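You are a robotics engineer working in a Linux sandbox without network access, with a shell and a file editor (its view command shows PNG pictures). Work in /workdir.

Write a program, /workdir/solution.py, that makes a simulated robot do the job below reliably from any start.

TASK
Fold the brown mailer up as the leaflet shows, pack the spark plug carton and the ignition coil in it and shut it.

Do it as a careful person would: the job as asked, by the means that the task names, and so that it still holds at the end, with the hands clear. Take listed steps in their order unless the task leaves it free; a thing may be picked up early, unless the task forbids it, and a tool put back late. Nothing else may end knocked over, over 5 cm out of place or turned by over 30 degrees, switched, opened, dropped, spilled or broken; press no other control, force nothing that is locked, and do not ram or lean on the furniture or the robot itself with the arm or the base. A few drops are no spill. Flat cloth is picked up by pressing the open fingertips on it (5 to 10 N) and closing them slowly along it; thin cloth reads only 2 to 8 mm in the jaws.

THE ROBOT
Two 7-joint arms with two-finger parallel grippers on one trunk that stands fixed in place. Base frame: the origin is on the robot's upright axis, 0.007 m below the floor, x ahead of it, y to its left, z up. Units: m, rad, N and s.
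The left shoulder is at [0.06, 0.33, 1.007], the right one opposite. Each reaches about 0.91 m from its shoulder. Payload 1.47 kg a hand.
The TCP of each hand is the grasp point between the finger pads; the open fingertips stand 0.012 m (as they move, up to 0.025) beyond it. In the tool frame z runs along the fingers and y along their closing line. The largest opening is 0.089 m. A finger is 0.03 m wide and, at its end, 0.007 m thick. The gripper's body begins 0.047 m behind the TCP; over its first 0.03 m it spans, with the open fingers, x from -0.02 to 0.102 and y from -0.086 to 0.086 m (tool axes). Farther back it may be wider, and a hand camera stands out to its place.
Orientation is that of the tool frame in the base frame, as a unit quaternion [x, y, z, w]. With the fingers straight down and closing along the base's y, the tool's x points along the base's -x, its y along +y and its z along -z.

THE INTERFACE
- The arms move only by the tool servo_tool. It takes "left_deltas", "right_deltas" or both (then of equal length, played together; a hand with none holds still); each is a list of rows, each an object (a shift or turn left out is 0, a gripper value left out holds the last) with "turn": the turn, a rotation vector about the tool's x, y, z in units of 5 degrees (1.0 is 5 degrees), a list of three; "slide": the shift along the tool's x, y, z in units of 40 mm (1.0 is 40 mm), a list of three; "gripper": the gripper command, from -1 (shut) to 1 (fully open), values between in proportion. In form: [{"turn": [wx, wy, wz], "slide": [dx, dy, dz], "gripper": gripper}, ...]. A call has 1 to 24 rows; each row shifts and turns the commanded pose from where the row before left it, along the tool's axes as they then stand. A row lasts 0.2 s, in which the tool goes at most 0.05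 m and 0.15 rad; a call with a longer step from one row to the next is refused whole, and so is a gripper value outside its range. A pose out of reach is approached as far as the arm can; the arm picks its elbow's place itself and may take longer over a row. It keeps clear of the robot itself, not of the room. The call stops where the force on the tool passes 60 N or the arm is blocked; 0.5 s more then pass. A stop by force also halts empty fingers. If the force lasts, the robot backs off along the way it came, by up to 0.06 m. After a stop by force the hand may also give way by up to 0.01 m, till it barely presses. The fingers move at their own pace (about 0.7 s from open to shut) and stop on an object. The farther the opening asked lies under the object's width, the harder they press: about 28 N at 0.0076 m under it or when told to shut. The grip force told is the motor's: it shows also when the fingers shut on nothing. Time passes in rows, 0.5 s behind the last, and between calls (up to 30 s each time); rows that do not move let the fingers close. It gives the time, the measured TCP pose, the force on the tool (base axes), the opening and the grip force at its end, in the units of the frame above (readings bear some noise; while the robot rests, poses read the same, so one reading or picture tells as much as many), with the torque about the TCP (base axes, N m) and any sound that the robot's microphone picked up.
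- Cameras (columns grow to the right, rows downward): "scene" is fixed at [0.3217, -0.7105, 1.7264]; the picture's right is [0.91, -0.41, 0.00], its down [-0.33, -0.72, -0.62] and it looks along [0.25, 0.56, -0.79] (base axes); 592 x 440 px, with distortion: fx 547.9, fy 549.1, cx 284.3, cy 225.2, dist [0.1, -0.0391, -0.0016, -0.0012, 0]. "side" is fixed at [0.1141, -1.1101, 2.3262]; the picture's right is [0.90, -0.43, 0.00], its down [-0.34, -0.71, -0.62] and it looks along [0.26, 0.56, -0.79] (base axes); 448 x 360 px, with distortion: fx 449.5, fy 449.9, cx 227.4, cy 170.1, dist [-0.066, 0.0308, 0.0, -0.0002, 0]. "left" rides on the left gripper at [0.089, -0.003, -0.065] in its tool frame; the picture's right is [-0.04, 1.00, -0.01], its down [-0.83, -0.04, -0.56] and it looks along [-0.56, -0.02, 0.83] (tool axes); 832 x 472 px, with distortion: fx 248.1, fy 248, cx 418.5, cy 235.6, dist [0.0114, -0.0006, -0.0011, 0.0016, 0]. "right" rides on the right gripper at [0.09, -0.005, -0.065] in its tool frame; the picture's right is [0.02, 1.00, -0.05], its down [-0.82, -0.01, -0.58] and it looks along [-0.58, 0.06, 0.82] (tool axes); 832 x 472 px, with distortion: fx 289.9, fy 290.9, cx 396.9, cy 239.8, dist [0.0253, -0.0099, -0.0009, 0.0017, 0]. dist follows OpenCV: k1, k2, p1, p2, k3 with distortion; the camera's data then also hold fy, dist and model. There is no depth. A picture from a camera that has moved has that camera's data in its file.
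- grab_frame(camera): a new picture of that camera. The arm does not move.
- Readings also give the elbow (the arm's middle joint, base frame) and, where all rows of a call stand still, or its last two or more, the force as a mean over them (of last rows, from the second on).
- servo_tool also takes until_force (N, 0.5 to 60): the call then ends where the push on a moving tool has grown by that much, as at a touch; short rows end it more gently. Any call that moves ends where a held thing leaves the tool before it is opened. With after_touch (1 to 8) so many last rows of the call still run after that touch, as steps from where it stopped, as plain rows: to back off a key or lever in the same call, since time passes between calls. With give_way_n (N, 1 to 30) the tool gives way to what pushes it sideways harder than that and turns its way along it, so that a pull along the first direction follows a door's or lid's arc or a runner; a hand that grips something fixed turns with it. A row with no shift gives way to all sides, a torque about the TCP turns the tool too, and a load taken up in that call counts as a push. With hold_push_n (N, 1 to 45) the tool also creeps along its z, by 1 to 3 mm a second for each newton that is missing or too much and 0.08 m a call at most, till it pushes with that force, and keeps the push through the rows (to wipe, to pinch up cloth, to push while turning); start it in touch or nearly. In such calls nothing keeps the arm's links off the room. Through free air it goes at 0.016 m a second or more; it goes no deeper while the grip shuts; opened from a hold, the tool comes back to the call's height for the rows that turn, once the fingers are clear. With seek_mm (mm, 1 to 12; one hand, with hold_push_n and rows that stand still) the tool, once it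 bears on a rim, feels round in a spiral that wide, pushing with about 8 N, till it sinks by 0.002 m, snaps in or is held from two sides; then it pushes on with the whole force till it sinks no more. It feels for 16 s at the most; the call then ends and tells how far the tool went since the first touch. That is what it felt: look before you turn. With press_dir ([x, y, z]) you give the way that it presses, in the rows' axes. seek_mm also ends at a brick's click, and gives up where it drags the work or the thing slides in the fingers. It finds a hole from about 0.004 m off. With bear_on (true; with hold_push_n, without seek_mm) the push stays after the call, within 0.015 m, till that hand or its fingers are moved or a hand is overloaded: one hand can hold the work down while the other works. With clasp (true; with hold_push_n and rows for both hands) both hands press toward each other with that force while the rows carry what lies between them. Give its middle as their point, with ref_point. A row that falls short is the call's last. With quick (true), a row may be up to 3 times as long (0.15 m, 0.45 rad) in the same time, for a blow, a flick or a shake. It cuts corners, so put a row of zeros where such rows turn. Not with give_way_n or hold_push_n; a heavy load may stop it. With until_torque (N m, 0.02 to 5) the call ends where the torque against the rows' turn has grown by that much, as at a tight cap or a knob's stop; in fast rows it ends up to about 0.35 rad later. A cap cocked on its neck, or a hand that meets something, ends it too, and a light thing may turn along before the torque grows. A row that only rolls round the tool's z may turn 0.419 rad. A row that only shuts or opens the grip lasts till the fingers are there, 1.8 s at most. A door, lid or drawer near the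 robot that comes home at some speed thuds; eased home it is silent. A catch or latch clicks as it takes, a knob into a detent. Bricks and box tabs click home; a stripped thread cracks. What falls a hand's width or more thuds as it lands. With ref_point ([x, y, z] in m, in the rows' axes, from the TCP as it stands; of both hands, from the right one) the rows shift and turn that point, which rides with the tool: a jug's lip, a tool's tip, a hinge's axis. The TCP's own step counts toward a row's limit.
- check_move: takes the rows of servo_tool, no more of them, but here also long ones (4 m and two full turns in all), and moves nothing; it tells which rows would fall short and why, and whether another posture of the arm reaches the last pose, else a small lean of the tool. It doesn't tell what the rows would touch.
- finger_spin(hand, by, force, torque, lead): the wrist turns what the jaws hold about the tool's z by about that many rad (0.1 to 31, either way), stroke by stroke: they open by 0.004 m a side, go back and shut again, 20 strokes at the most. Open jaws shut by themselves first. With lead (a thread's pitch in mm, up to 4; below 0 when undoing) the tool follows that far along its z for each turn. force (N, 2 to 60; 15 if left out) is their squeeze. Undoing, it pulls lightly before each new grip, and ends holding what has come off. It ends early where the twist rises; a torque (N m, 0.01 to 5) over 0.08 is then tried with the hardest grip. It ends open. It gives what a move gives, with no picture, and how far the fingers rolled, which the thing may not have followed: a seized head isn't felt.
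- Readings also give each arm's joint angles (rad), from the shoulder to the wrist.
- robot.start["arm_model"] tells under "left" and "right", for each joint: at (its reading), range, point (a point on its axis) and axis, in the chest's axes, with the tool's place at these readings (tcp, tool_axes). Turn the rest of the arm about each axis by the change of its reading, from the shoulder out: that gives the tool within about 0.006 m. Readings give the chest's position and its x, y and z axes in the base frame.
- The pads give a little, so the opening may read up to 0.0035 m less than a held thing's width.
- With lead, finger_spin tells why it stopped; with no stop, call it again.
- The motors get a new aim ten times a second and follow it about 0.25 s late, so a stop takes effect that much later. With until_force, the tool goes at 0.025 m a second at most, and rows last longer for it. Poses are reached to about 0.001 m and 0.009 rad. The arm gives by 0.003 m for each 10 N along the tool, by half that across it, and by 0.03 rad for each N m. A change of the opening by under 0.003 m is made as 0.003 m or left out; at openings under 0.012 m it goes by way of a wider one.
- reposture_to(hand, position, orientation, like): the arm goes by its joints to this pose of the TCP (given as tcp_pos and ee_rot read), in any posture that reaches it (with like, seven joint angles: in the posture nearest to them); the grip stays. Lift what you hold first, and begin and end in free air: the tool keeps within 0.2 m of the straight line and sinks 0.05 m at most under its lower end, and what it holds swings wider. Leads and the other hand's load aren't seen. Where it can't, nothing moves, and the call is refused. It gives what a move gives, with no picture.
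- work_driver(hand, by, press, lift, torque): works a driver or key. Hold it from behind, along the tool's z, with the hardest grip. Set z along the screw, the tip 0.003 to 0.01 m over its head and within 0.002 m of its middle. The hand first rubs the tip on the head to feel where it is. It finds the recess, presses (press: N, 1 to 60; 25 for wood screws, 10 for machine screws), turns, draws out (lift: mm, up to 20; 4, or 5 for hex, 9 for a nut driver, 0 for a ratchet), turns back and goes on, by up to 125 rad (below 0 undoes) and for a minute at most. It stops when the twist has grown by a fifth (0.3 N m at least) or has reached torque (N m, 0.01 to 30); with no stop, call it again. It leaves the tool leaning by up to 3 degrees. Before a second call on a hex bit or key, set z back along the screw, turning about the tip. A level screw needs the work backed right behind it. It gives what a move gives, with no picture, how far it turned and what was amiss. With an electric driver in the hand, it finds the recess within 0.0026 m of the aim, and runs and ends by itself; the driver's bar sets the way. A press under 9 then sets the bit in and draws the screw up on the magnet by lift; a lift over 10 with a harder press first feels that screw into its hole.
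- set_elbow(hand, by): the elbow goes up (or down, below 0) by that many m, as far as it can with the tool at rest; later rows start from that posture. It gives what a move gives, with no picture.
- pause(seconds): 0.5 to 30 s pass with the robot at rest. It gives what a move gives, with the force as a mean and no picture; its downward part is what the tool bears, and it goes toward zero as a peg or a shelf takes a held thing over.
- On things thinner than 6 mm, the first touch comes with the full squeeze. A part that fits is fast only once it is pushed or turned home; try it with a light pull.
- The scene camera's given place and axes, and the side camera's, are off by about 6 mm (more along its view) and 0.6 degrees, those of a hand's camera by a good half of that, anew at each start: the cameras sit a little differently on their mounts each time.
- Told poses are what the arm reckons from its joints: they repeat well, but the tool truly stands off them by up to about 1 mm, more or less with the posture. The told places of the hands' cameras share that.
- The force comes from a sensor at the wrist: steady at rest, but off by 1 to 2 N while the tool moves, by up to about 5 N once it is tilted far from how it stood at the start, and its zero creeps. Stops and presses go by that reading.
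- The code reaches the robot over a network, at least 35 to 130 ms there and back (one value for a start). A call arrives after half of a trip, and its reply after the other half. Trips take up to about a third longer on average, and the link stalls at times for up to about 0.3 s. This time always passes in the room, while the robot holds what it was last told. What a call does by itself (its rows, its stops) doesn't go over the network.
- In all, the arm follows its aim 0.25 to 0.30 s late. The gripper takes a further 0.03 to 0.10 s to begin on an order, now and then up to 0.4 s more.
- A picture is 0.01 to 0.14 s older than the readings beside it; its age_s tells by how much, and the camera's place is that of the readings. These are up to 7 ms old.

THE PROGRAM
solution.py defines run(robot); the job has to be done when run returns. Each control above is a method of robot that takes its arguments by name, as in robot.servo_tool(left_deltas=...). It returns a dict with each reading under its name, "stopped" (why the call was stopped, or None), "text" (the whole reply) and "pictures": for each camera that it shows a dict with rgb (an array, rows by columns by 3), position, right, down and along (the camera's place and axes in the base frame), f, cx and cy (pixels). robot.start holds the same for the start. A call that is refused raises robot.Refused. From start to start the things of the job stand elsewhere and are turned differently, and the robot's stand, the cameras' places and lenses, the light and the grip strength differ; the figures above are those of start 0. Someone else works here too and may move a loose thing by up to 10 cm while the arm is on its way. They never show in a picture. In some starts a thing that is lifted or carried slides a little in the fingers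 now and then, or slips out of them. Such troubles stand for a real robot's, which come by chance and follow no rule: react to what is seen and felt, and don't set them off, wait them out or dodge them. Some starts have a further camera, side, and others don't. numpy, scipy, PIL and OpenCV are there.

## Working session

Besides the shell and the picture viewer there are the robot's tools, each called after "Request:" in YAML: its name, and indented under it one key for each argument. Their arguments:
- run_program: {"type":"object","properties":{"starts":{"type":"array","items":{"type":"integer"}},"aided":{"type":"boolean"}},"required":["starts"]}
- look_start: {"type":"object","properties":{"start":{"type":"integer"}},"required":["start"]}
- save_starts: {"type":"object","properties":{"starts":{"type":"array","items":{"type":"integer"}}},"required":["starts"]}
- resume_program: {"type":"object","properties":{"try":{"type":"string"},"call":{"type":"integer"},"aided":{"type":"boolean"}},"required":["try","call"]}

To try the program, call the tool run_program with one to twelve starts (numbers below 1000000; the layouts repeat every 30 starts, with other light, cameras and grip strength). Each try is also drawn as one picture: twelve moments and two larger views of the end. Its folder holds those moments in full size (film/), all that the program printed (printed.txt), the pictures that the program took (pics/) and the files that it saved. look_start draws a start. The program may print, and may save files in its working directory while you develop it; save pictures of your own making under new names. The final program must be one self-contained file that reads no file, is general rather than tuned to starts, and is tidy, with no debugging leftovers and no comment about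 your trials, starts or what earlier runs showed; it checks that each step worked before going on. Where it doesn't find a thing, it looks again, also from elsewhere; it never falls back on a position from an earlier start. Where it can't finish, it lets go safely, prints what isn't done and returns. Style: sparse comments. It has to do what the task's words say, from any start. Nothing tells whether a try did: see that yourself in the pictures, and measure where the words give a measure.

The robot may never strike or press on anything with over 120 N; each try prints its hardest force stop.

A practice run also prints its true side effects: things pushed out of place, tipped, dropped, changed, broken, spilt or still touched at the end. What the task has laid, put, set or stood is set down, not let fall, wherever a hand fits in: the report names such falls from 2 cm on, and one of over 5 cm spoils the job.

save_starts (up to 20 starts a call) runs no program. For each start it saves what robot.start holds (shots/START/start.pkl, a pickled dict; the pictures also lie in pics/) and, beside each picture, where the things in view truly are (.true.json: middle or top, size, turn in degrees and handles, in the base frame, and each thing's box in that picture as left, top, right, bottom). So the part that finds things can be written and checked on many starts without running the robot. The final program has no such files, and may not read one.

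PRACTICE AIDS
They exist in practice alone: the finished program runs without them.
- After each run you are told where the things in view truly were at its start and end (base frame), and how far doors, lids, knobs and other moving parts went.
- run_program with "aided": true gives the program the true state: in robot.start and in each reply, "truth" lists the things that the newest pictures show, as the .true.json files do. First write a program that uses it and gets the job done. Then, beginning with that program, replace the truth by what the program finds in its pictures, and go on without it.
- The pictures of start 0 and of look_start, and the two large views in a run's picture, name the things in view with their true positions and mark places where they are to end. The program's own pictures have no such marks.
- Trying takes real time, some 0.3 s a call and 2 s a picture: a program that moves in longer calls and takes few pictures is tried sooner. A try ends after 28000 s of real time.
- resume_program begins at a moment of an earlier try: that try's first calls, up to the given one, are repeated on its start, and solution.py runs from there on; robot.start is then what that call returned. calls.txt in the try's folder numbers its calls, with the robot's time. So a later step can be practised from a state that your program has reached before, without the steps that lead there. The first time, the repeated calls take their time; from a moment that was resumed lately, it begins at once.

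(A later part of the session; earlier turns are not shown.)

```bash
cd /workdir && ls && cat dev/base.py && cat dev/e2.py
```

```text
cam.py
dev
geo.py
last.sh
mont.py
pics
runs
shots
solution.py
start0
summ.py
import numpy as np, cv2, pickle, time
from scipy.spatial.transform import Rotation as Rot

def unit(v):
    v=np.asarray(v,float); return v/np.linalg.norm(v)
def frame(z,x):
    z=unit(z);x=np.array(x,float);x=unit(x-z*(x@z))
    return np.c_[x,np.cross(z,x),z]
def rot(axis,deg): return Rot.from_rotvec(unit(axis)*np.radians(deg)).as_matrix()
def rz(deg): return rot([0,0,1],deg)
LOG=open('log.txt','w')
def log(*a):
    print(*[np.round(x,4).tolist() if isinstance(x,(np.ndarray,float)) else x for x in a],file=LOG);LOG.flush()

class Arm:
    def __init__(s,m,chest):
        s.q0=np.array(m['at']);s.lim=np.array(m['range']);s.pt=np.array(m['point'])+chest;s.ax=np.array([unit(a) for a in m['axis']])
        s.tcp=np.array(m['tcp'])+chest;s.R0=Rot.from_matrix(np.array(m['tool_axes']).T).as_matrix()
    def fk(s,q):
        Rs=Rot.from_rotvec(s.ax*(q-s.q0)[:,None]).as_matrix()
        R=np.eye(3);t=np.zeros(3);P=np.zeros((7,3));A=np.zeros((7,3))
        for i in range(7):
            P[i]=R@s.pt[i]+t;A[i]=R@s.ax[i];R=R@Rs[i];t=P[i]-R@s.pt[i]
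        return R@s.tcp+t,R@s.R0,P,A
    def ik(s,p,R,q,pull=0.3,n=60):
        q=np.array(q,float)
        for k in range(n):
            p1,R1,P,A=s.fk(q)
            e=np.r_[p-p1,Rot.from_matrix(R@R1.T).as_rotvec()*.3]
            J=np.vstack([np.cross(A,p1-P).T,A.T*.3])
            Ji=J.T@np.linalg.inv(J@J.T+1e-5*np.eye(6))
            z=np.zeros(7);z[2]=-q[2]*pull*(k<n-8)
            d=Ji@e+z-Ji@(J@z);d*=min(1,.4/(np.abs(d).max()+1e-9));q=q+d
            q[:6]=np.clip(q[:6],s.lim[:6,0],s.lim[:6,1])
            if np.abs(d).max()<1e-4:break
        q[6]=(q[6]+np.pi)%(2*np.pi)-np.pi
        return q,np.linalg.norm(e)

class Rig:
    def __init__(s,robot):
        s.r=robot;s.st=robot.start;s.p={};s.R={};s.g={};s.T={}
        for h in('left','right'):s.sync(h);s.g[h]=s.st[h+'_width']
        if 'arm_model' in s.st: s.arm={h:Arm(s.st['arm_model'][h],np.array(s.st['chest position'])) for h in('left','right')}
        s.note(s.st)
    def note(s,r):
        for t in r.get('truth') or []: s.T[t['name'].replace('brown mailer ','')]=t
    def pos(s,h):return np.array(s.st[h+'_tcp_pos'])
    def F(s,h):return np.array(s.st[h+'_wrist_force'])
    def sync(s,h):
        s.p[h]=s.pos(h);s.R[h]=Rot.from_quat(s.st[h+'_ee_rot']).as_matrix()
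    def path(s,h,ways,v):
        out=[];p0,R0=s.p[h],s.R[h]
        for w in ways:
            p,R=np.array(w[0],float),(w[1] if w[1] is not None else R0);g=w[2] if len(w)>2 else None
            rv=Rot.from_matrix(R0.T@R).as_rotvec()
            n=int(max(np.linalg.norm(p-p0)/(v*.2),np.linalg.norm(rv)/.14))+1
            for i in range(1,n+1):out.append((p0+(p-p0)*i/n,R0@Rot.from_rotvec(rv*i/n).as_matrix(),g))
            p0,R0=p,R
        return out
    def move(s,ways,v=.2,still=0,**kw):
        P={h:s.path(h,w,v) for h,w in ways.items()}
        n=max(map(len,P.values()))+still
        for h in P:P[h]+=[P[h][-1]]*(n-len(P[h]))
        for i in range(0,n,24):
            a={}
            for h in P:
                rows=[]
                for p,R,g in P[h][i:i+24]:
                    r={'slide':(s.R[h].T@(p-s.p[h])/.04).tolist(),'turn':(np.degrees(Rot.from_matrix(s.R[h].T@R).as_rotvec())/5).tolist()}
                    if g is not None:r['gripper']=float(np.clip(g/.0888*2-1,-1,1));s.g[h]=g
                    rows.append(r);s.p[h],s.R[h]=p,R
                a[h+'_deltas']=rows
            s.st=s.r.servo_tool(**a,**kw)
            ex=[l for l in s.st['text'].split('\n') if not l.startswith(('clock','left_','right_','chest','stops so','left joints','right joints'))]
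            if ex and 'force on the tool changed' not in ex[0]:log('  !',ex)
            if s.st['stopped'] or 'hold_push_n' in kw:
                for h in P:s.sync(h)
                if s.st['stopped'] and 'until_force' not in kw:raise RuntimeError(s.st['stopped'])
                if s.st['stopped']:return False
        return True
    def go(s,h,p,R=None,g=None,**kw):return s.move({h:[(p,R,g)]},**kw)
    def show(s,h,tag=''):log(tag,h,'t',s.st['clock'],'cmd',s.p[h],'err',np.round((s.pos(h)-s.p[h])*1000,1),'F',s.F(h),'w',s.st[h+'_width'],'q',np.round(s.st[h+'_joint angles'],2))
    def repose(s,h,p,R):
        a=s.arm[h];d=p-a.pt[0];az=np.arctan2(d[1],d[0])*a.ax[0][2]
        q,e=a.ik(np.array(p),R,[az,0,0,2,0,1.1,0])
        s.st=s.r.reposture_to(hand=h,position=list(map(float,p)),orientation=Rot.from_matrix(R).as_quat().tolist(),like=q.tolist());s.sync(h)
    def pic(s,c):
        r=s.r.grab_frame(camera=c);s.note(r);s.seen=[t['name'].replace('brown mailer ','') for t in r.get('truth') or []];return r['pictures'][c]
    def ang(s,tag='',c='scene'):
        s.pic(c);m=s.T['brown mailer']
        log(tag,'t',s.st['clock'],m['centre'],m['yaw'],m.get('tilt'),{''.join(w[0] for w in n.split()):s.T[n]['now'] for n in s.seen if s.T[n].get('now')})

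def tiplen(w): return np.sqrt(.055**2-(w/2-.009)**2)-.0299
class Box:
    """mailer frame in mm, z=0 on the table"""
    def __init__(s,r):s.r=r;s.update()
    def update(s,z=None):
        T=s.r.T;m=T['brown mailer'];yaw=m['yaw']
        s.o=np.array([*m['centre'][:2],z or m['foot_top_z'][0]]);s.R=rz(yaw)
    def P(s,p):return s.o+s.R@np.array(p,float)/1000
    def way(s,h,tip,R,g=None,off=(0,0,0)):
        w=s.r.g[h] if g is None else g
        R=s.R@R
        return (s.P(tip)-R@(np.array(off)/1000+[0,0,tiplen(w)]),R,g)
    def go(s,h,tip,R,g=None,off=(0,0,0),**kw):return s.r.move({h:[s.way(h,tip,R,g,off)]},**kw)
    def tip(s,h,off=(0,0,0)):
        R=Rot.from_quat(s.r.st[h+'_ee_rot']).as_matrix()
        return s.R.T@(s.r.pos(h)+R@(np.array(off)/1000+[0,0,tiplen(s.r.st[h+'_width'])])-s.o)*1000
    def show(s,h,tag='',off=(0,0,0)):log(tag,h,'t',s.r.st['clock'],'tip',np.round(s.tip(h,off),1),'F',np.round(s.R.T@s.r.F(h),1),'w',s.r.st[h+'_width'])
    def press(s,h,xy,R,off=(0,0,0),F=10,z=8,g=None):
        s.go(h,[*xy,z],R,g,off)
        s.go(h,[*xy,-8],R,off=off,v=.01,until_force=3)
        if F:s.r.move({h:[(s.r.p[h],None)]},still=4,hold_push_n=F,bear_on=True,press_dir=(s.r.R[h].T@unit(np.r_[.3*unit(np.array([.06,.33 if h=='left' else -.33])-s.r.p[h][:2]),-1])).tolist())
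        s.show(h,'press',off);return s.tip(h,off)[2]
    def slide(s,h,xy,R,goal,yaw,F=12):
        s.press(h,xy,R,F=0)
        r=s.r;p0,R0=r.p[h],r.R[h];D=rz(yaw)@s.R.T;a=np.degrees(Rot.from_matrix(D).as_rotvec()[2])
        p1=np.array([*goal,s.o[2]])+D@(p0-s.o)
        r.move({h:[(p0,None)]},still=2,hold_push_n=F,bear_on=True);s.show(h,'pressed')
        p1[2]=r.p[h][2];p0=r.p[h]
        r.move({h:[(p0+(p1-p0)*k/2,rz(a*k/2)@R0) for k in (1,2)]},v=.06,still=1,hold_push_n=F);s.show(h,'slid')
        r.go(h,r.p[h]+[0,0,.03])
def run(robot):
    r=Rig(robot);b=Box(r);h='right'
    RL=frame([.6,0,-1],[-1,0,0]);RV=frame([0,0,-1],[0,1,0])
    r.repose(h,*b.way(h,[170,60,150],RV)[:2]);r.repose('left',*b.way('left',[-170,60,150],RV)[:2])
    o=(-15,0,0);S={'left':-1,'right':1};z={}
    r.move({k:[b.way(k,[175*S[k],60,20],RV,0,o)] for k in S},still=3)
    for k in S:z[k]=b.press(k,(175*S[k],60),RV,o,0)-.5
    r.move({k:[b.way(k,[175*S[k],53,z[k]],RV,0,o)] for k in S})
    o0=b.o.copy();W={k:[] for k in S}
    for f in (.25,.5,.75,1):
        b.o=o0+f*np.array([-.108,0.01,0]);b.R=rz(-71-22.4*f)
        for k in S:W[k].append(b.way(k,[175*S[k],53,z[k]],RV,0,o))
    r.move(W,v=.025,until_force=15)
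    for k in S:b.show(k,'pushed',o)
    r.move({k:[(r.p[k]+[0,0,.06],None)] for k in S});r.ang('pushed');b.update()
    if b.o[0]>.48:return
    r.move({h:[b.way(h,[50,-135,60],RV)],'left':[b.way('left',[-70,25,80],RL)]})
    oL=(15,0,0);o=(15,0,0);X=26
    b.go('left',[-50,25,12],RL,0,oL,still=3)
    b.press('left',(-50,25),RL,oL,20)
    def way(a):
        t=np.radians(a);k=np.radians(np.clip(25-(a-20)*.5,0,25));R=frame([0,np.sin(k),-np.cos(k)],[0,1,0])
        if a<=90:p=np.array([X,-56.2-54.4*np.cos(t)-1.2*np.sin(t),54.4*np.sin(t)])+R[:,2]*14
        else:p=[X,-56.2-40*np.cos(t)-np.sin(t),1+40*np.sin(t)-np.cos(t)]
        return b.way(h,p,R,0,o)
    def sweep(a0,a1):
        r.move({h:[way(a) for a in np.linspace(a0,a1,int(abs(a1-a0)/10)+2)[1:]]},still=4)
    p,R,_=way(0)
    r.go(h,p+b.R@[0,-.02,.04],R,0,still=2);r.go(h,p+b.R@[0,-.02,0],R,0,until_force=8);b.show(h,'free',o);r.show(h)
    r.go(h,p+b.R@[0,.003,0],R,0,until_force=8)
    a=0
    for k,w in ((130,0),(130,0),(130,10)):
        sweep(a,k)
        if w:r.st=robot.pause(seconds=w)
        b.show(h,k,o);r.ang(k)
        a=max(0,k-90);sweep(k,a);r.ang('rel')
```

```bash
cd /workdir && cat cam.py mont.py last.sh summ.py && python3 summ.py && ls runs
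```

```text
import json,cv2,numpy as np
def load(f):
    c=json.load(open(f[:-4]+'.json')); c['rgb']=cv2.imread(f)[...,::-1].copy()
    for k in ('position','right','down','along','dist'): c[k]=np.array(c[k],float)
    return c
def proj(c,P):
    P=np.asarray(P,float);d=P-c['position']
    z=d@c['along'];z=np.where(z>1e-3,z,np.nan);x=d@c['right']/z;y=d@c['down']/z
    k1,k2,p1,p2,k3=c['dist'];r=x*x+y*y;r=np.where(r<5,r,np.nan);s=1+k1*r+k2*r*r+k3*r**3
    return np.stack([c['f']*(x*s+2*p1*x*y+p2*(r+2*x*x))+c['cx'],c['fy']*(y*s+p1*(r+2*y*y)+2*p2*x*y)+c['cy']],-1)
def ray(c,uv):
    K=np.array([[c['f'],0,c['cx']],[0,c['fy'],c['cy']],[0,0,1]])
    p=cv2.undistortPoints(np.array(uv,float).reshape(-1,1,2),K,c['dist']).reshape(-1,2)
    return p[:,:1]*c['right']+p[:,1:]*c['down']+c['along']
def onz(c,uv,z):
    r=ray(c,uv);return c['position']+r*((z-c['position'][2])/r[:,2])[:,None]
def ortho(c,o,ex,ey,xr,yr,res):
    X,Y=np.meshgrid(np.arange(xr[0],xr[1],res),np.arange(yr[1],yr[0],-res))
    uv=np.nan_to_num(proj(c,np.array(o)+X[...,None]*np.array(ex)+Y[...,None]*np.array(ey)),nan=-9).astype(np.float32)
    return cv2.remap(c['rgb'],uv[...,0],uv[...,1],cv2.INTER_CUBIC)
import sys,cv2,numpy as np
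# mont.py out cols scale files...
out,cols,sc=sys.argv[1],int(sys.argv[2]),float(sys.argv[3])
ims=[cv2.imread(f) for f in sys.argv[4:]]
ims=[cv2.resize(i,None,fx=sc,fy=sc,interpolation=cv2.INTER_CUBIC if sc>1 else cv2.INTER_AREA) for i in ims]
H=max(i.shape[0] for i in ims);W=max(i.shape[1] for i in ims)
rows=(len(ims)+cols-1)//cols
o=np.zeros((rows*H,cols*W,3),np.uint8)
for k,(i,f) in enumerate(zip(ims,sys.argv[4:])):
    cv2.putText(i,f.split('/')[-1][:-4],(3,13),0,.45,(0,255,0),1)
    o[k//cols*H:k//cols*H+i.shape[0],k%cols*W:k%cols*W+i.shape[1]]=i
cv2.imwrite(out,o)
date +%T; for d in $(ls -d /workdir/runs/* | tail -${1:-1}); do echo $d; cat $d/log.txt; done
import json,glob,pickle,numpy as np,cv2
ims=[]
for s in range(30):
    T={}
    for f in glob.glob(f'shots/{s}/pics/*.true.json'):
        for t in json.load(open(f))['things']: T[t['name']]=t
    d=pickle.load(open(f'shots/{s}/start.pkl','rb'))
    print(s,list(d['pictures']),d['left_tcp_pos'],d['right_tcp_pos'])
    for n,t in T.items():
        if 'moves' not in t: print('   ',n,t.get('centre',t.get('top')),t['size'],t['yaw'],t.get('tilt'))
    print('    ',[n.replace('brown mailer ','') for n in T if 'moves' in T[n]])
    ims.append(cv2.resize(d['pictures']['scene']['rgb'],(592,440)))
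for k in range(0,30,6):
    cv2.imwrite(f'pics/sc{k}.png',np.vstack([np.hstack(ims[k:k+3]),np.hstack(ims[k+3:k+6])])[...,::-1])
0 ['scene', 'right', 'left', 'side'] [0.4344, 0.1584, 1.0419] [0.311, -0.6415, 1.0371]
    brown mailer [0.604, -0.085, 0.748] [0.179, 0.112, 0.002] -70.0 0
    spark plug carton [0.578, 0.23, 0.761] [0.093, 0.028, 0.028] 85.0 0
    brown mailer inside [0.608, -0.084, 0.749] [0.137, 0.086] -70.0 None
    ignition coil [0.575, -0.403, 0.757] [0.059, 0.041, 0.02] -80.0 0
     ['left inner wall', 'left wall top', 'left front ear', 'left outer wall', 'left back ear', 'front wall', 'left lid wing', 'back wall']
1 ['scene', 'right', 'left', 'side'] [0.399, 0.235, 1.0798] [0.3623, -0.5926, 1.0312]
    brown mailer [0.454, 0.03, 0.741] [0.179, 0.112, 0.002] -32.0 0
    spark plug carton [0.59, -0.321, 0.753] [0.087, 0.026, 0.026] 149.0 0
    brown mailer inside [0.457, 0.033, 0.742] [0.137, 0.086] -32.0 None
    ignition coil [0.445, 0.311, 0.751] [0.06, 0.041, 0.022] -36.0 0
     ['left lid wing', 'left back ear', 'left wall top', 'left inner wall', 'left outer wall', 'lid', 'back wall', 'tuck flap', 'left front ear', 'right lid wing', 'right back ear', 'front wall']
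2 ['scene', 'right', 'left', 'side'] [0.4278, 0.1778, 1.0788] [0.4958, -0.2466, 0.9972]
    brown mailer [0.584, -0.009, 0.75] [0.179, 0.112, 0.002] -131.0 0
    spark plug carton [0.643, 0.188, 0.761] [0.086, 0.025, 0.025] 7.0 0
    brown mailer inside [0.587, -0.012, 0.751] [0.137, 0.086] -131.0 None
    ignition coil [0.555, -0.271, 0.759] [0.065, 0.045, 0.021] 22.0 0
     ['right inner wall', 'right back ear', 'right wall top', 'right outer wall', 'right lid wing', 'right front ear', 'back wall', 'lid', 'front wall', 'left front ear', 'tuck flap', 'left outer wall']
3 ['scene', 'right', 'left', 'side'] [0.438, 0.1497, 0.9914] [0.4209, -0.1927, 1.0187]
    brown mailer [0.578, -0.025, 0.743] [0.179, 0.112, 0.002] -144.0 0
    spark plug carton [0.648, 0.195, 0.754] [0.086, 0.025, 0.025] -43.0 0
    brown mailer inside [0.58, -0.028, 0.744] [0.137, 0.086] -144.0 None
    ignition coil [0.523, -0.374, 0.753] [0.064, 0.044, 0.022] 157.0 0
     ['right inner wall', 'front wall', 'right wall top', 'right outer wall', 'right back ear', 'right front ear', 'left front ear', 'right lid wing', 'left outer wall', 'back wall', 'left wall top', 'lid']
4 ['scene', 'right', 'left', 'side'] [0.4606, 0.045, 1.0169] [0.4459, -0.4055, 1.012]
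    brown mailer [0.608, -0.178, 0.744] [0.179, 0.112, 0.002] -109.0 0
    spark plug carton [0.755, 0.026, 0.756] [0.085, 0.025, 0.025] 129.0 0
    brown mailer inside [0.612, -0.179, 0.746] [0.137, 0.086] -109.0 None
    ignition coil [0.537, -0.528, 0.755] [0.063, 0.043, 0.023] 2.0 0
     ['right inner wall', 'right wall top', 'left front ear', 'right front ear', 'right outer wall', 'front wall', 'left inner wall', 'left wall top', 'left outer wall', 'right back ear', 'right lid wing', 'left back ear']
5 ['scene', 'right', 'left', 'side'] [0.4577, 0.0677, 0.9879] [0.4524, -0.3176, 0.9895]
    brown mailer [0.571, -0.058, 0.737] [0.179, 0.112, 0.002] -70.0 0
    spark plug carton [0.684, -0.467, 0.748] [0.084, 0.025, 0.025] -147.0 0
    brown mailer inside [0.575, -0.057, 0.738] [0.137, 0.086] -70.0 None
    ignition coil [0.708, 0.154, 0.746] [0.058, 0.04, 0.022] 76.0 0
     ['left front ear', 'left wall top', 'left inner wall', 'left outer wall', 'left back ear', 'right front ear', 'front wall', 'right inner wall', 'right wall top', 'back wall', 'right outer wall', 'left lid wing']
6 ['scene', 'right', 'left', 'side'] [0.4355, 0.1564, 1.0377] [0.4469, -0.6718, 1.0052]
    brown mailer [0.593, 0.017, 0.743] [0.179, 0.112, 0.002] -53.0 0
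    spark plug carton [0.602, 0.299, 0.754] [0.085, 0.025, 0.025] -67.0 0
    brown mailer inside [0.596, 0.019, 0.744] [0.137, 0.086] -53.0 None
    ignition coil [0.603, -0.271, 0.752] [0.061, 0.042, 0.021] 178.0 0
     ['left inner wall', 'left wall top', 'left outer wall', 'left front ear', 'left back ear', 'front wall', 'left lid wing', 'back wall', 'lid', 'right front ear', 'right outer wall']
7 ['scene', 'right', 'left', 'side'] [0.3782, 0.1014, 1.0629] [0.4111, -0.2127, 1.0785]
    brown mailer [0.593, -0.028, 0.739] [0.179, 0.112, 0.002] -100.0 0
    spark plug carton [0.674, -0.309, 0.752] [0.09, 0.027, 0.027] 40.0 0
    brown mailer inside [0.597, -0.029, 0.741] [0.137, 0.086] -100.0 None
    ignition coil [0.748, 0.234, 0.75] [0.059, 0.041, 0.023] 121.0 0
     ['left front ear', 'right front ear', 'front wall', 'right inner wall', 'right wall top', 'right outer wall', 'left outer wall', 'left wall top', 'left inner wall', 'right back ear']
8 ['scene', 'right', 'left', 'side'] [0.4432, 0.1338, 0.9994] [0.4083, -0.2177, 1.0242]
    brown mailer [0.582, -0.1, 0.74] [0.179, 0.112, 0.002] -33.0 0
    spark plug carton [0.531, -0.436, 0.753] [0.095, 0.028, 0.028] 13.0 0
    brown mailer inside [0.584, -0.097, 0.741] [0.137, 0.086] -33.0 None
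    ignition coil [0.541, 0.256, 0.749] [0.063, 0.044, 0.022] -146.0 0
     ['left inner wall', 'left back ear', 'left lid wing', 'left wall top', 'left front ear', 'left outer wall', 'front wall', 'back wall', 'lid', 'right front ear', 'tuck flap', 'right outer wall']
9 ['scene', 'right', 'left', 'side'] [0.4428, 0.2388, 1.0501] [0.4329, -0.1637, 1.0207]
    brown mailer [0.536, 0.008, 0.751] [0.179, 0.112, 0.002] -115.0 0
    spark plug carton [0.518, 0.395, 0.764] [0.095, 0.028, 0.028] 115.0 0
    brown mailer inside [0.54, 0.006, 0.752] [0.137, 0.086] -115.0 None
    ignition coil [0.554, -0.251, 0.761] [0.058, 0.04, 0.023] -119.0 0
     ['right inner wall', 'right wall top', 'right outer wall', 'right front ear', 'right back ear', 'left front ear', 'front wall', 'right lid wing', 'back wall', 'left inner wall', 'left wall top', 'left outer wall']
10 ['scene', 'right', 'left', 'side'] [0.4611, 0.0376, 0.9984] [0.4946, -0.4196, 1.0025]
    brown mailer [0.582, -0.134, 0.741] [0.179, 0.112, 0.002] -117.0 0
    spark plug carton [0.594, 0.141, 0.753] [0.093, 0.027, 0.027] 167.0 0
    brown mailer inside [0.586, -0.136, 0.742] [0.137, 0.086] -117.0 None
    ignition coil [0.493, -0.407, 0.751] [0.058, 0.04, 0.023] -114.0 0
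     ['left front ear', 'right inner wall', 'front wall', 'right wall top', 'left outer wall', 'right outer wall', 'right back ear', 'left wall top', 'left inner wall', 'right front ear', 'right lid wing', 'left back ear']
11 ['scene', 'right', 'left', 'side'] [0.4542, 0.0904, 1.0494] [0.4108, -0.2786, 1.074]
    brown mailer [0.613, -0.083, 0.748] [0.179, 0.112, 0.002] -50.0 0
    spark plug carton [0.546, 0.182, 0.76] [0.09, 0.027, 0.027] 0.0 0
    brown mailer inside [0.616, -0.081, 0.749] [0.137, 0.086] -50.0 None
    ignition coil [0.489, -0.368, 0.757] [0.058, 0.04, 0.02] 55.0 0
     ['left inner wall', 'left wall top', 'left outer wall', 'left front ear', 'left back ear', 'left lid wing', 'front wall', 'right front ear', 'back wall', 'lid', 'right outer wall', 'right wall top']
12 ['scene', 'right', 'left', 'side'] [0.3889, 0.0454, 1.0672] [0.418, -0.2723, 1.0794]
    brown mailer [0.568, -0.137, 0.748] [0.179, 0.112, 0.002] -71.0 0
    spark plug carton [0.516, 0.196, 0.76] [0.093, 0.027, 0.027] 141.0 0
    brown mailer inside [0.572, -0.135, 0.749] [0.137, 0.086] -71.0 None
    ignition coil [0.675, -0.449, 0.757] [0.063, 0.044, 0.021] 144.0 0
     ['left front ear', 'left inner wall', 'left wall top', 'right front ear', 'front wall', 'left outer wall', 'right outer wall', 'right wall top', 'right inner wall', 'left back ear', 'right back ear', 'back wall']
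13 ['scene', 'right', 'left', 'side'] [0.4523, 0.0992, 1.0336] [0.4174, -0.2921, 1.0776]
    brown mailer [0.621, -0.115, 0.736] [0.179, 0.112, 0.002] 20.0 0
    spark plug carton [0.566, 0.208, 0.747] [0.083, 0.025, 0.025] 23.0 0
    brown mailer inside [0.619, -0.111, 0.737] [0.137, 0.086] 20.0 None
    ignition coil [0.642, -0.445, 0.747] [0.062, 0.043, 0.024] 112.0 0
     ['tuck flap', 'left lid wing', 'lid', 'left back ear', 'back wall', 'right lid wing', 'left inner wall', 'left front ear', 'left wall top', 'left outer wall', 'right back ear', 'front wall']
14 ['scene', 'right', 'left', 'side'] [0.4831, 0.1259, 1.0072] [0.5355, -0.2918, 1.025]
    brown mailer [0.62, -0.088, 0.738] [0.179, 0.112, 0.002] 18.0 0
    spark plug carton [0.497, 0.255, 0.75] [0.094, 0.028, 0.028] -74.0 0
    brown mailer inside [0.619, -0.084, 0.739] [0.137, 0.086] 18.0 None
    ignition coil [0.474, -0.296, 0.747] [0.066, 0.046, 0.021] -1.0 0
     ['tuck flap', 'left lid wing', 'lid', 'left front ear', 'left back ear', 'back wall', 'right lid wing', 'front wall', 'left wall top', 'left outer wall', 'left inner wall', 'right back ear']
15 ['scene', 'right', 'left', 'side'] [0.4473, 0.1197, 1.0417] [0.4074, -0.2189, 1.0668]
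    brown mailer [0.599, -0.129, 0.743] [0.179, 0.112, 0.002] -54.0 0
    spark plug carton [0.612, 0.18, 0.753] [0.082, 0.024, 0.024] 10.0 0
    brown mailer inside [0.602, -0.127, 0.744] [0.137, 0.086] -54.0 None
    ignition coil [0.507, -0.298, 0.753] [0.058, 0.04, 0.023] -93.0 0
     ['left inner wall', 'left wall top', 'left outer wall', 'front wall', 'left back ear', 'left front ear', 'right front ear', 'left lid wing', 'right outer wall', 'back wall', 'right wall top', 'lid']
16 ['scene', 'right', 'left', 'side'] [0.5282, 0.0161, 1.0333] [0.3608, -0.2894, 1.0899]
    brown mailer [0.581, -0.283, 0.749] [0.179, 0.112, 0.002] 17.0 0
    spark plug carton [0.581, 0.186, 0.76] [0.085, 0.025, 0.025] -36.0 0
    brown mailer inside [0.58, -0.279, 0.75] [0.137, 0.086] 17.0 None
    ignition coil [0.633, -0.489, 0.758] [0.058, 0.04, 0.021] -17.0 0
     ['tuck flap', 'lid', 'right lid wing', 'left lid wing', 'left inner wall', 'left wall top', 'left back ear', 'left outer wall', 'back wall', 'right back ear', 'left front ear', 'right outer wall']
17 ['scene', 'right', 'left', 'side'] [0.4451, 0.127, 1.0613] [0.4616, -0.2944, 0.9856]
    brown mailer [0.605, -0.068, 0.737] [0.179, 0.112, 0.002] -71.0 0
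    spark plug carton [0.613, -0.384, 0.748] [0.082, 0.024, 0.024] -32.0 0
    brown mailer inside [0.608, -0.067, 0.739] [0.137, 0.086] -71.0 None
    ignition coil [0.652, 0.299, 0.748] [0.059, 0.041, 0.023] -39.0 0
     ['right front ear', 'right inner wall', 'right wall top', 'front wall', 'right outer wall', 'left inner wall', 'left front ear', 'left wall top', 'left outer wall', 'right back ear', 'left back ear', 'back wall']
18 ['scene', 'right', 'left', 'side'] [0.4385, 0.1475, 1.0182] [0.3936, -0.2428, 1.0567]
    brown mailer [0.619, -0.084, 0.749] [0.179, 0.112, 0.002] 15.0 0
    spark plug carton [0.704, 0.301, 0.76] [0.083, 0.025, 0.025] -75.0 0
    brown mailer inside [0.618, -0.08, 0.75] [0.137, 0.086] 15.0 None
    ignition coil [0.573, -0.281, 0.759] [0.059, 0.041, 0.021] 110.0 0
     ['left lid wing', 'tuck flap', 'lid', 'left back ear', 'left inner wall', 'left wall top', 'left front ear', 'back wall', 'left outer wall', 'right lid wing', 'right back ear', 'front wall']
19 ['scene', 'right', 'left', 'side'] [0.4221, 0.1889, 1.0483] [0.4067, -0.222, 1.0705]
    brown mailer [0.579, -0.008, 0.74] [0.179, 0.112, 0.002] -134.0 0
    spark plug carton [0.692, 0.285, 0.752] [0.09, 0.026, 0.026] -94.0 0
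    brown mailer inside [0.582, -0.01, 0.741] [0.137, 0.086] -134.0 None
    ignition coil [0.714, -0.37, 0.749] [0.059, 0.041, 0.022] 103.0 0
     ['right inner wall', 'front wall', 'right wall top', 'left front ear', 'right outer wall', 'right back ear', 'right front ear', 'right lid wing', 'left outer wall', 'left wall top', 'left inner wall', 'back wall']
20 ['scene', 'right', 'left', 'side'] [0.4895, 0.0932, 0.9902] [0.4385, -0.3059, 0.9987]
    brown mailer [0.618, -0.2, 0.744] [0.179, 0.112, 0.002] -6.0 0
    spark plug carton [0.802, 0.123, 0.757] [0.095, 0.028, 0.028] -142.0 0
    brown mailer inside [0.618, -0.196, 0.745] [0.137, 0.086] -6.0 None
    ignition coil [0.611, -0.387, 0.754] [0.06, 0.041, 0.022] 83.0 0
     ['left front ear', 'left lid wing', 'left inner wall', 'left wall top', 'left outer wall', 'tuck flap', 'front wall', 'lid', 'left back ear', 'back wall', 'right lid wing', 'right front ear']
21 ['scene', 'right', 'left', 'side'] [0.4181, 0.1986, 1.0557] [0.4201, -0.1926, 1.0646]
    brown mailer [0.455, 0.047, 0.743] [0.179, 0.112, 0.002] -110.0 0
    spark plug carton [0.434, 0.26, 0.755] [0.086, 0.026, 0.026] -156.0 0
    brown mailer inside [0.459, 0.045, 0.744] [0.137, 0.086] -110.0 None
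    ignition coil [0.603, -0.264, 0.753] [0.063, 0.043, 0.022] -162.0 0
     ['left front ear', 'left outer wall', 'left wall top', 'left inner wall', 'right inner wall', 'right wall top', 'front wall', 'right outer wall', 'right back ear', 'left back ear', 'right front ear', 'right lid wing']
22 ['scene', 'right', 'left', 'side'] [0.4404, 0.1422, 1.0118] [0.451, -0.2857, 0.9746]
    brown mailer [0.642, -0.104, 0.734] [0.179, 0.112, 0.002] 136.0 0
    spark plug carton [0.599, -0.414, 0.746] [0.091, 0.027, 0.027] 169.0 0
    brown mailer inside [0.639, -0.106, 0.735] [0.137, 0.086] 136.0 None
    ignition coil [0.651, 0.161, 0.744] [0.064, 0.044, 0.024] 88.0 0
     ['tuck flap', 'lid', 'right lid wing', 'left lid wing', 'back wall', 'right inner wall', 'right back ear', 'left back ear', 'right wall top', 'right outer wall', 'right front ear', 'left outer wall']
23 ['scene', 'right', 'left', 'side'] [0.3008, 0.4624, 1.0143] [0.4477, -0.4297, 1.0203]
    brown mailer [0.518, 0.278, 0.746] [0.179, 0.112, 0.002] -56.0 0
    spark plug carton [0.343, 0.642, 0.757] [0.085, 0.025, 0.025] 69.0 0
    brown mailer inside [0.521, 0.28, 0.747] [0.137, 0.086] -56.0 None
    ignition coil [0.841, 0.071, 0.755] [0.066, 0.046, 0.022] 174.0 0
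     ['left inner wall', 'left wall top', 'left front ear', 'left outer wall', 'left back ear', 'front wall', 'left lid wing', 'back wall']
24 ['scene', 'right', 'left', 'side'] [0.4378, 0.2536, 0.9943] [0.4325, -0.1647, 1.0245]
    brown mailer [0.583, 0.053, 0.751] [0.179, 0.112, 0.002] -53.0 0
    spark plug carton [0.647, 0.321, 0.763] [0.088, 0.026, 0.026] -150.0 0
    brown mailer inside [0.586, 0.056, 0.752] [0.137, 0.086] -53.0 None
    ignition coil [0.647, -0.319, 0.76] [0.066, 0.046, 0.02] 89.0 0
     ['left inner wall', 'left wall top', 'left outer wall', 'left back ear', 'left front ear', 'right front ear', 'left lid wing', 'front wall', 'back wall', 'right outer wall', 'right wall top', 'lid']
25 ['scene', 'right', 'left', 'side'] [0.4149, 0.2053, 1.087] [0.4266, -0.1797, 1.0719]
    brown mailer [0.575, -0.05, 0.749] [0.179, 0.112, 0.002] -60.0 0
    spark plug carton [0.554, 0.303, 0.76] [0.086, 0.025, 0.025] -68.0 0
    brown mailer inside [0.579, -0.048, 0.75] [0.137, 0.086] -60.0 None
    ignition coil [0.698, -0.26, 0.759] [0.058, 0.04, 0.023] -55.0 0
     ['front wall', 'right front ear', 'left inner wall', 'left wall top', 'left front ear', 'right outer wall', 'left outer wall', 'right wall top', 'left back ear', 'right inner wall', 'back wall', 'right back ear']
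26 ['scene', 'right', 'left', 'side'] [0.5771, 0.2039, 0.9768] [0.5155, -0.315, 1.0266]
    brown mailer [0.598, -0.106, 0.74] [0.179, 0.112, 0.002] -18.0 0
    spark plug carton [0.636, 0.399, 0.751] [0.087, 0.026, 0.026] -85.0 0
    brown mailer inside [0.599, -0.102, 0.741] [0.137, 0.086] -18.0 None
    ignition coil [0.616, -0.319, 0.75] [0.063, 0.044, 0.022] -82.0 0
     ['left lid wing', 'tuck flap', 'lid', 'left back ear', 'front wall', 'left front ear', 'back wall', 'right lid wing', 'right front ear', 'left outer wall', 'left wall top', 'left inner wall']
27 ['scene', 'right', 'left', 'side'] [0.4172, 0.2003, 1.0477] [0.5093, -0.2373, 0.991]
    brown mailer [0.588, -0.014, 0.741] [0.179, 0.112, 0.002] 122.0 0
    spark plug carton [0.635, -0.336, 0.752] [0.083, 0.024, 0.024] 40.0 0
    brown mailer inside [0.584, -0.016, 0.742] [0.137, 0.086] 122.0 None
    ignition coil [0.501, 0.39, 0.751] [0.064, 0.044, 0.022] 127.0 0
     ['left lid wing', 'left back ear', 'lid', 'tuck flap', 'back wall', 'left wall top', 'left inner wall', 'left outer wall', 'right inner wall', 'right wall top', 'right outer wall', 'right back ear']
28 ['scene', 'right', 'left', 'side'] [0.4486, 0.1156, 1.0459] [0.3968, -0.2379, 1.0796]
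    brown mailer [0.425, -0.021, 0.748] [0.179, 0.112, 0.002] -170.0 0
    spark plug carton [0.392, -0.326, 0.76] [0.088, 0.026, 0.026] 21.0 0
    brown mailer inside [0.425, -0.025, 0.75] [0.137, 0.086] -170.0 None
    ignition coil [0.605, 0.235, 0.757] [0.063, 0.044, 0.021] 46.0 0
     ['front wall', 'left front ear', 'left outer wall', 'right lid wing', 'left wall top', 'tuck flap', 'lid', 'right front ear', 'left inner wall', 'right back ear', 'back wall', 'right outer wall']
29 ['scene', 'right', 'left', 'side'] [0.4349, 0.1583, 0.9962] [0.4861, -0.2478, 1.0063]
    brown mailer [0.597, -0.024, 0.74] [0.179, 0.112, 0.002] -151.0 0
    spark plug carton [0.687, -0.374, 0.751] [0.086, 0.025, 0.025] -3.0 0
    brown mailer inside [0.598, -0.028, 0.741] [0.137, 0.086] -151.0 None
    ignition coil [0.588, 0.223, 0.749] [0.064, 0.045, 0.021] -57.0 0
     ['right lid wing', 'right back ear', 'right inner wall', 'front wall', 'right front ear', 'right wall top', 'right outer wall', 'lid', 'back wall', 'left front ear', 'tuck flap', 'left outer wall']
003_start0
004_start24
005_start12
006_start12
007_start12
008_start12
009_start12
010_start12
011_start12
012_start12
013_start12
014_start12
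015_start12
016_start102
016_start132
016_start42
016_start72
```

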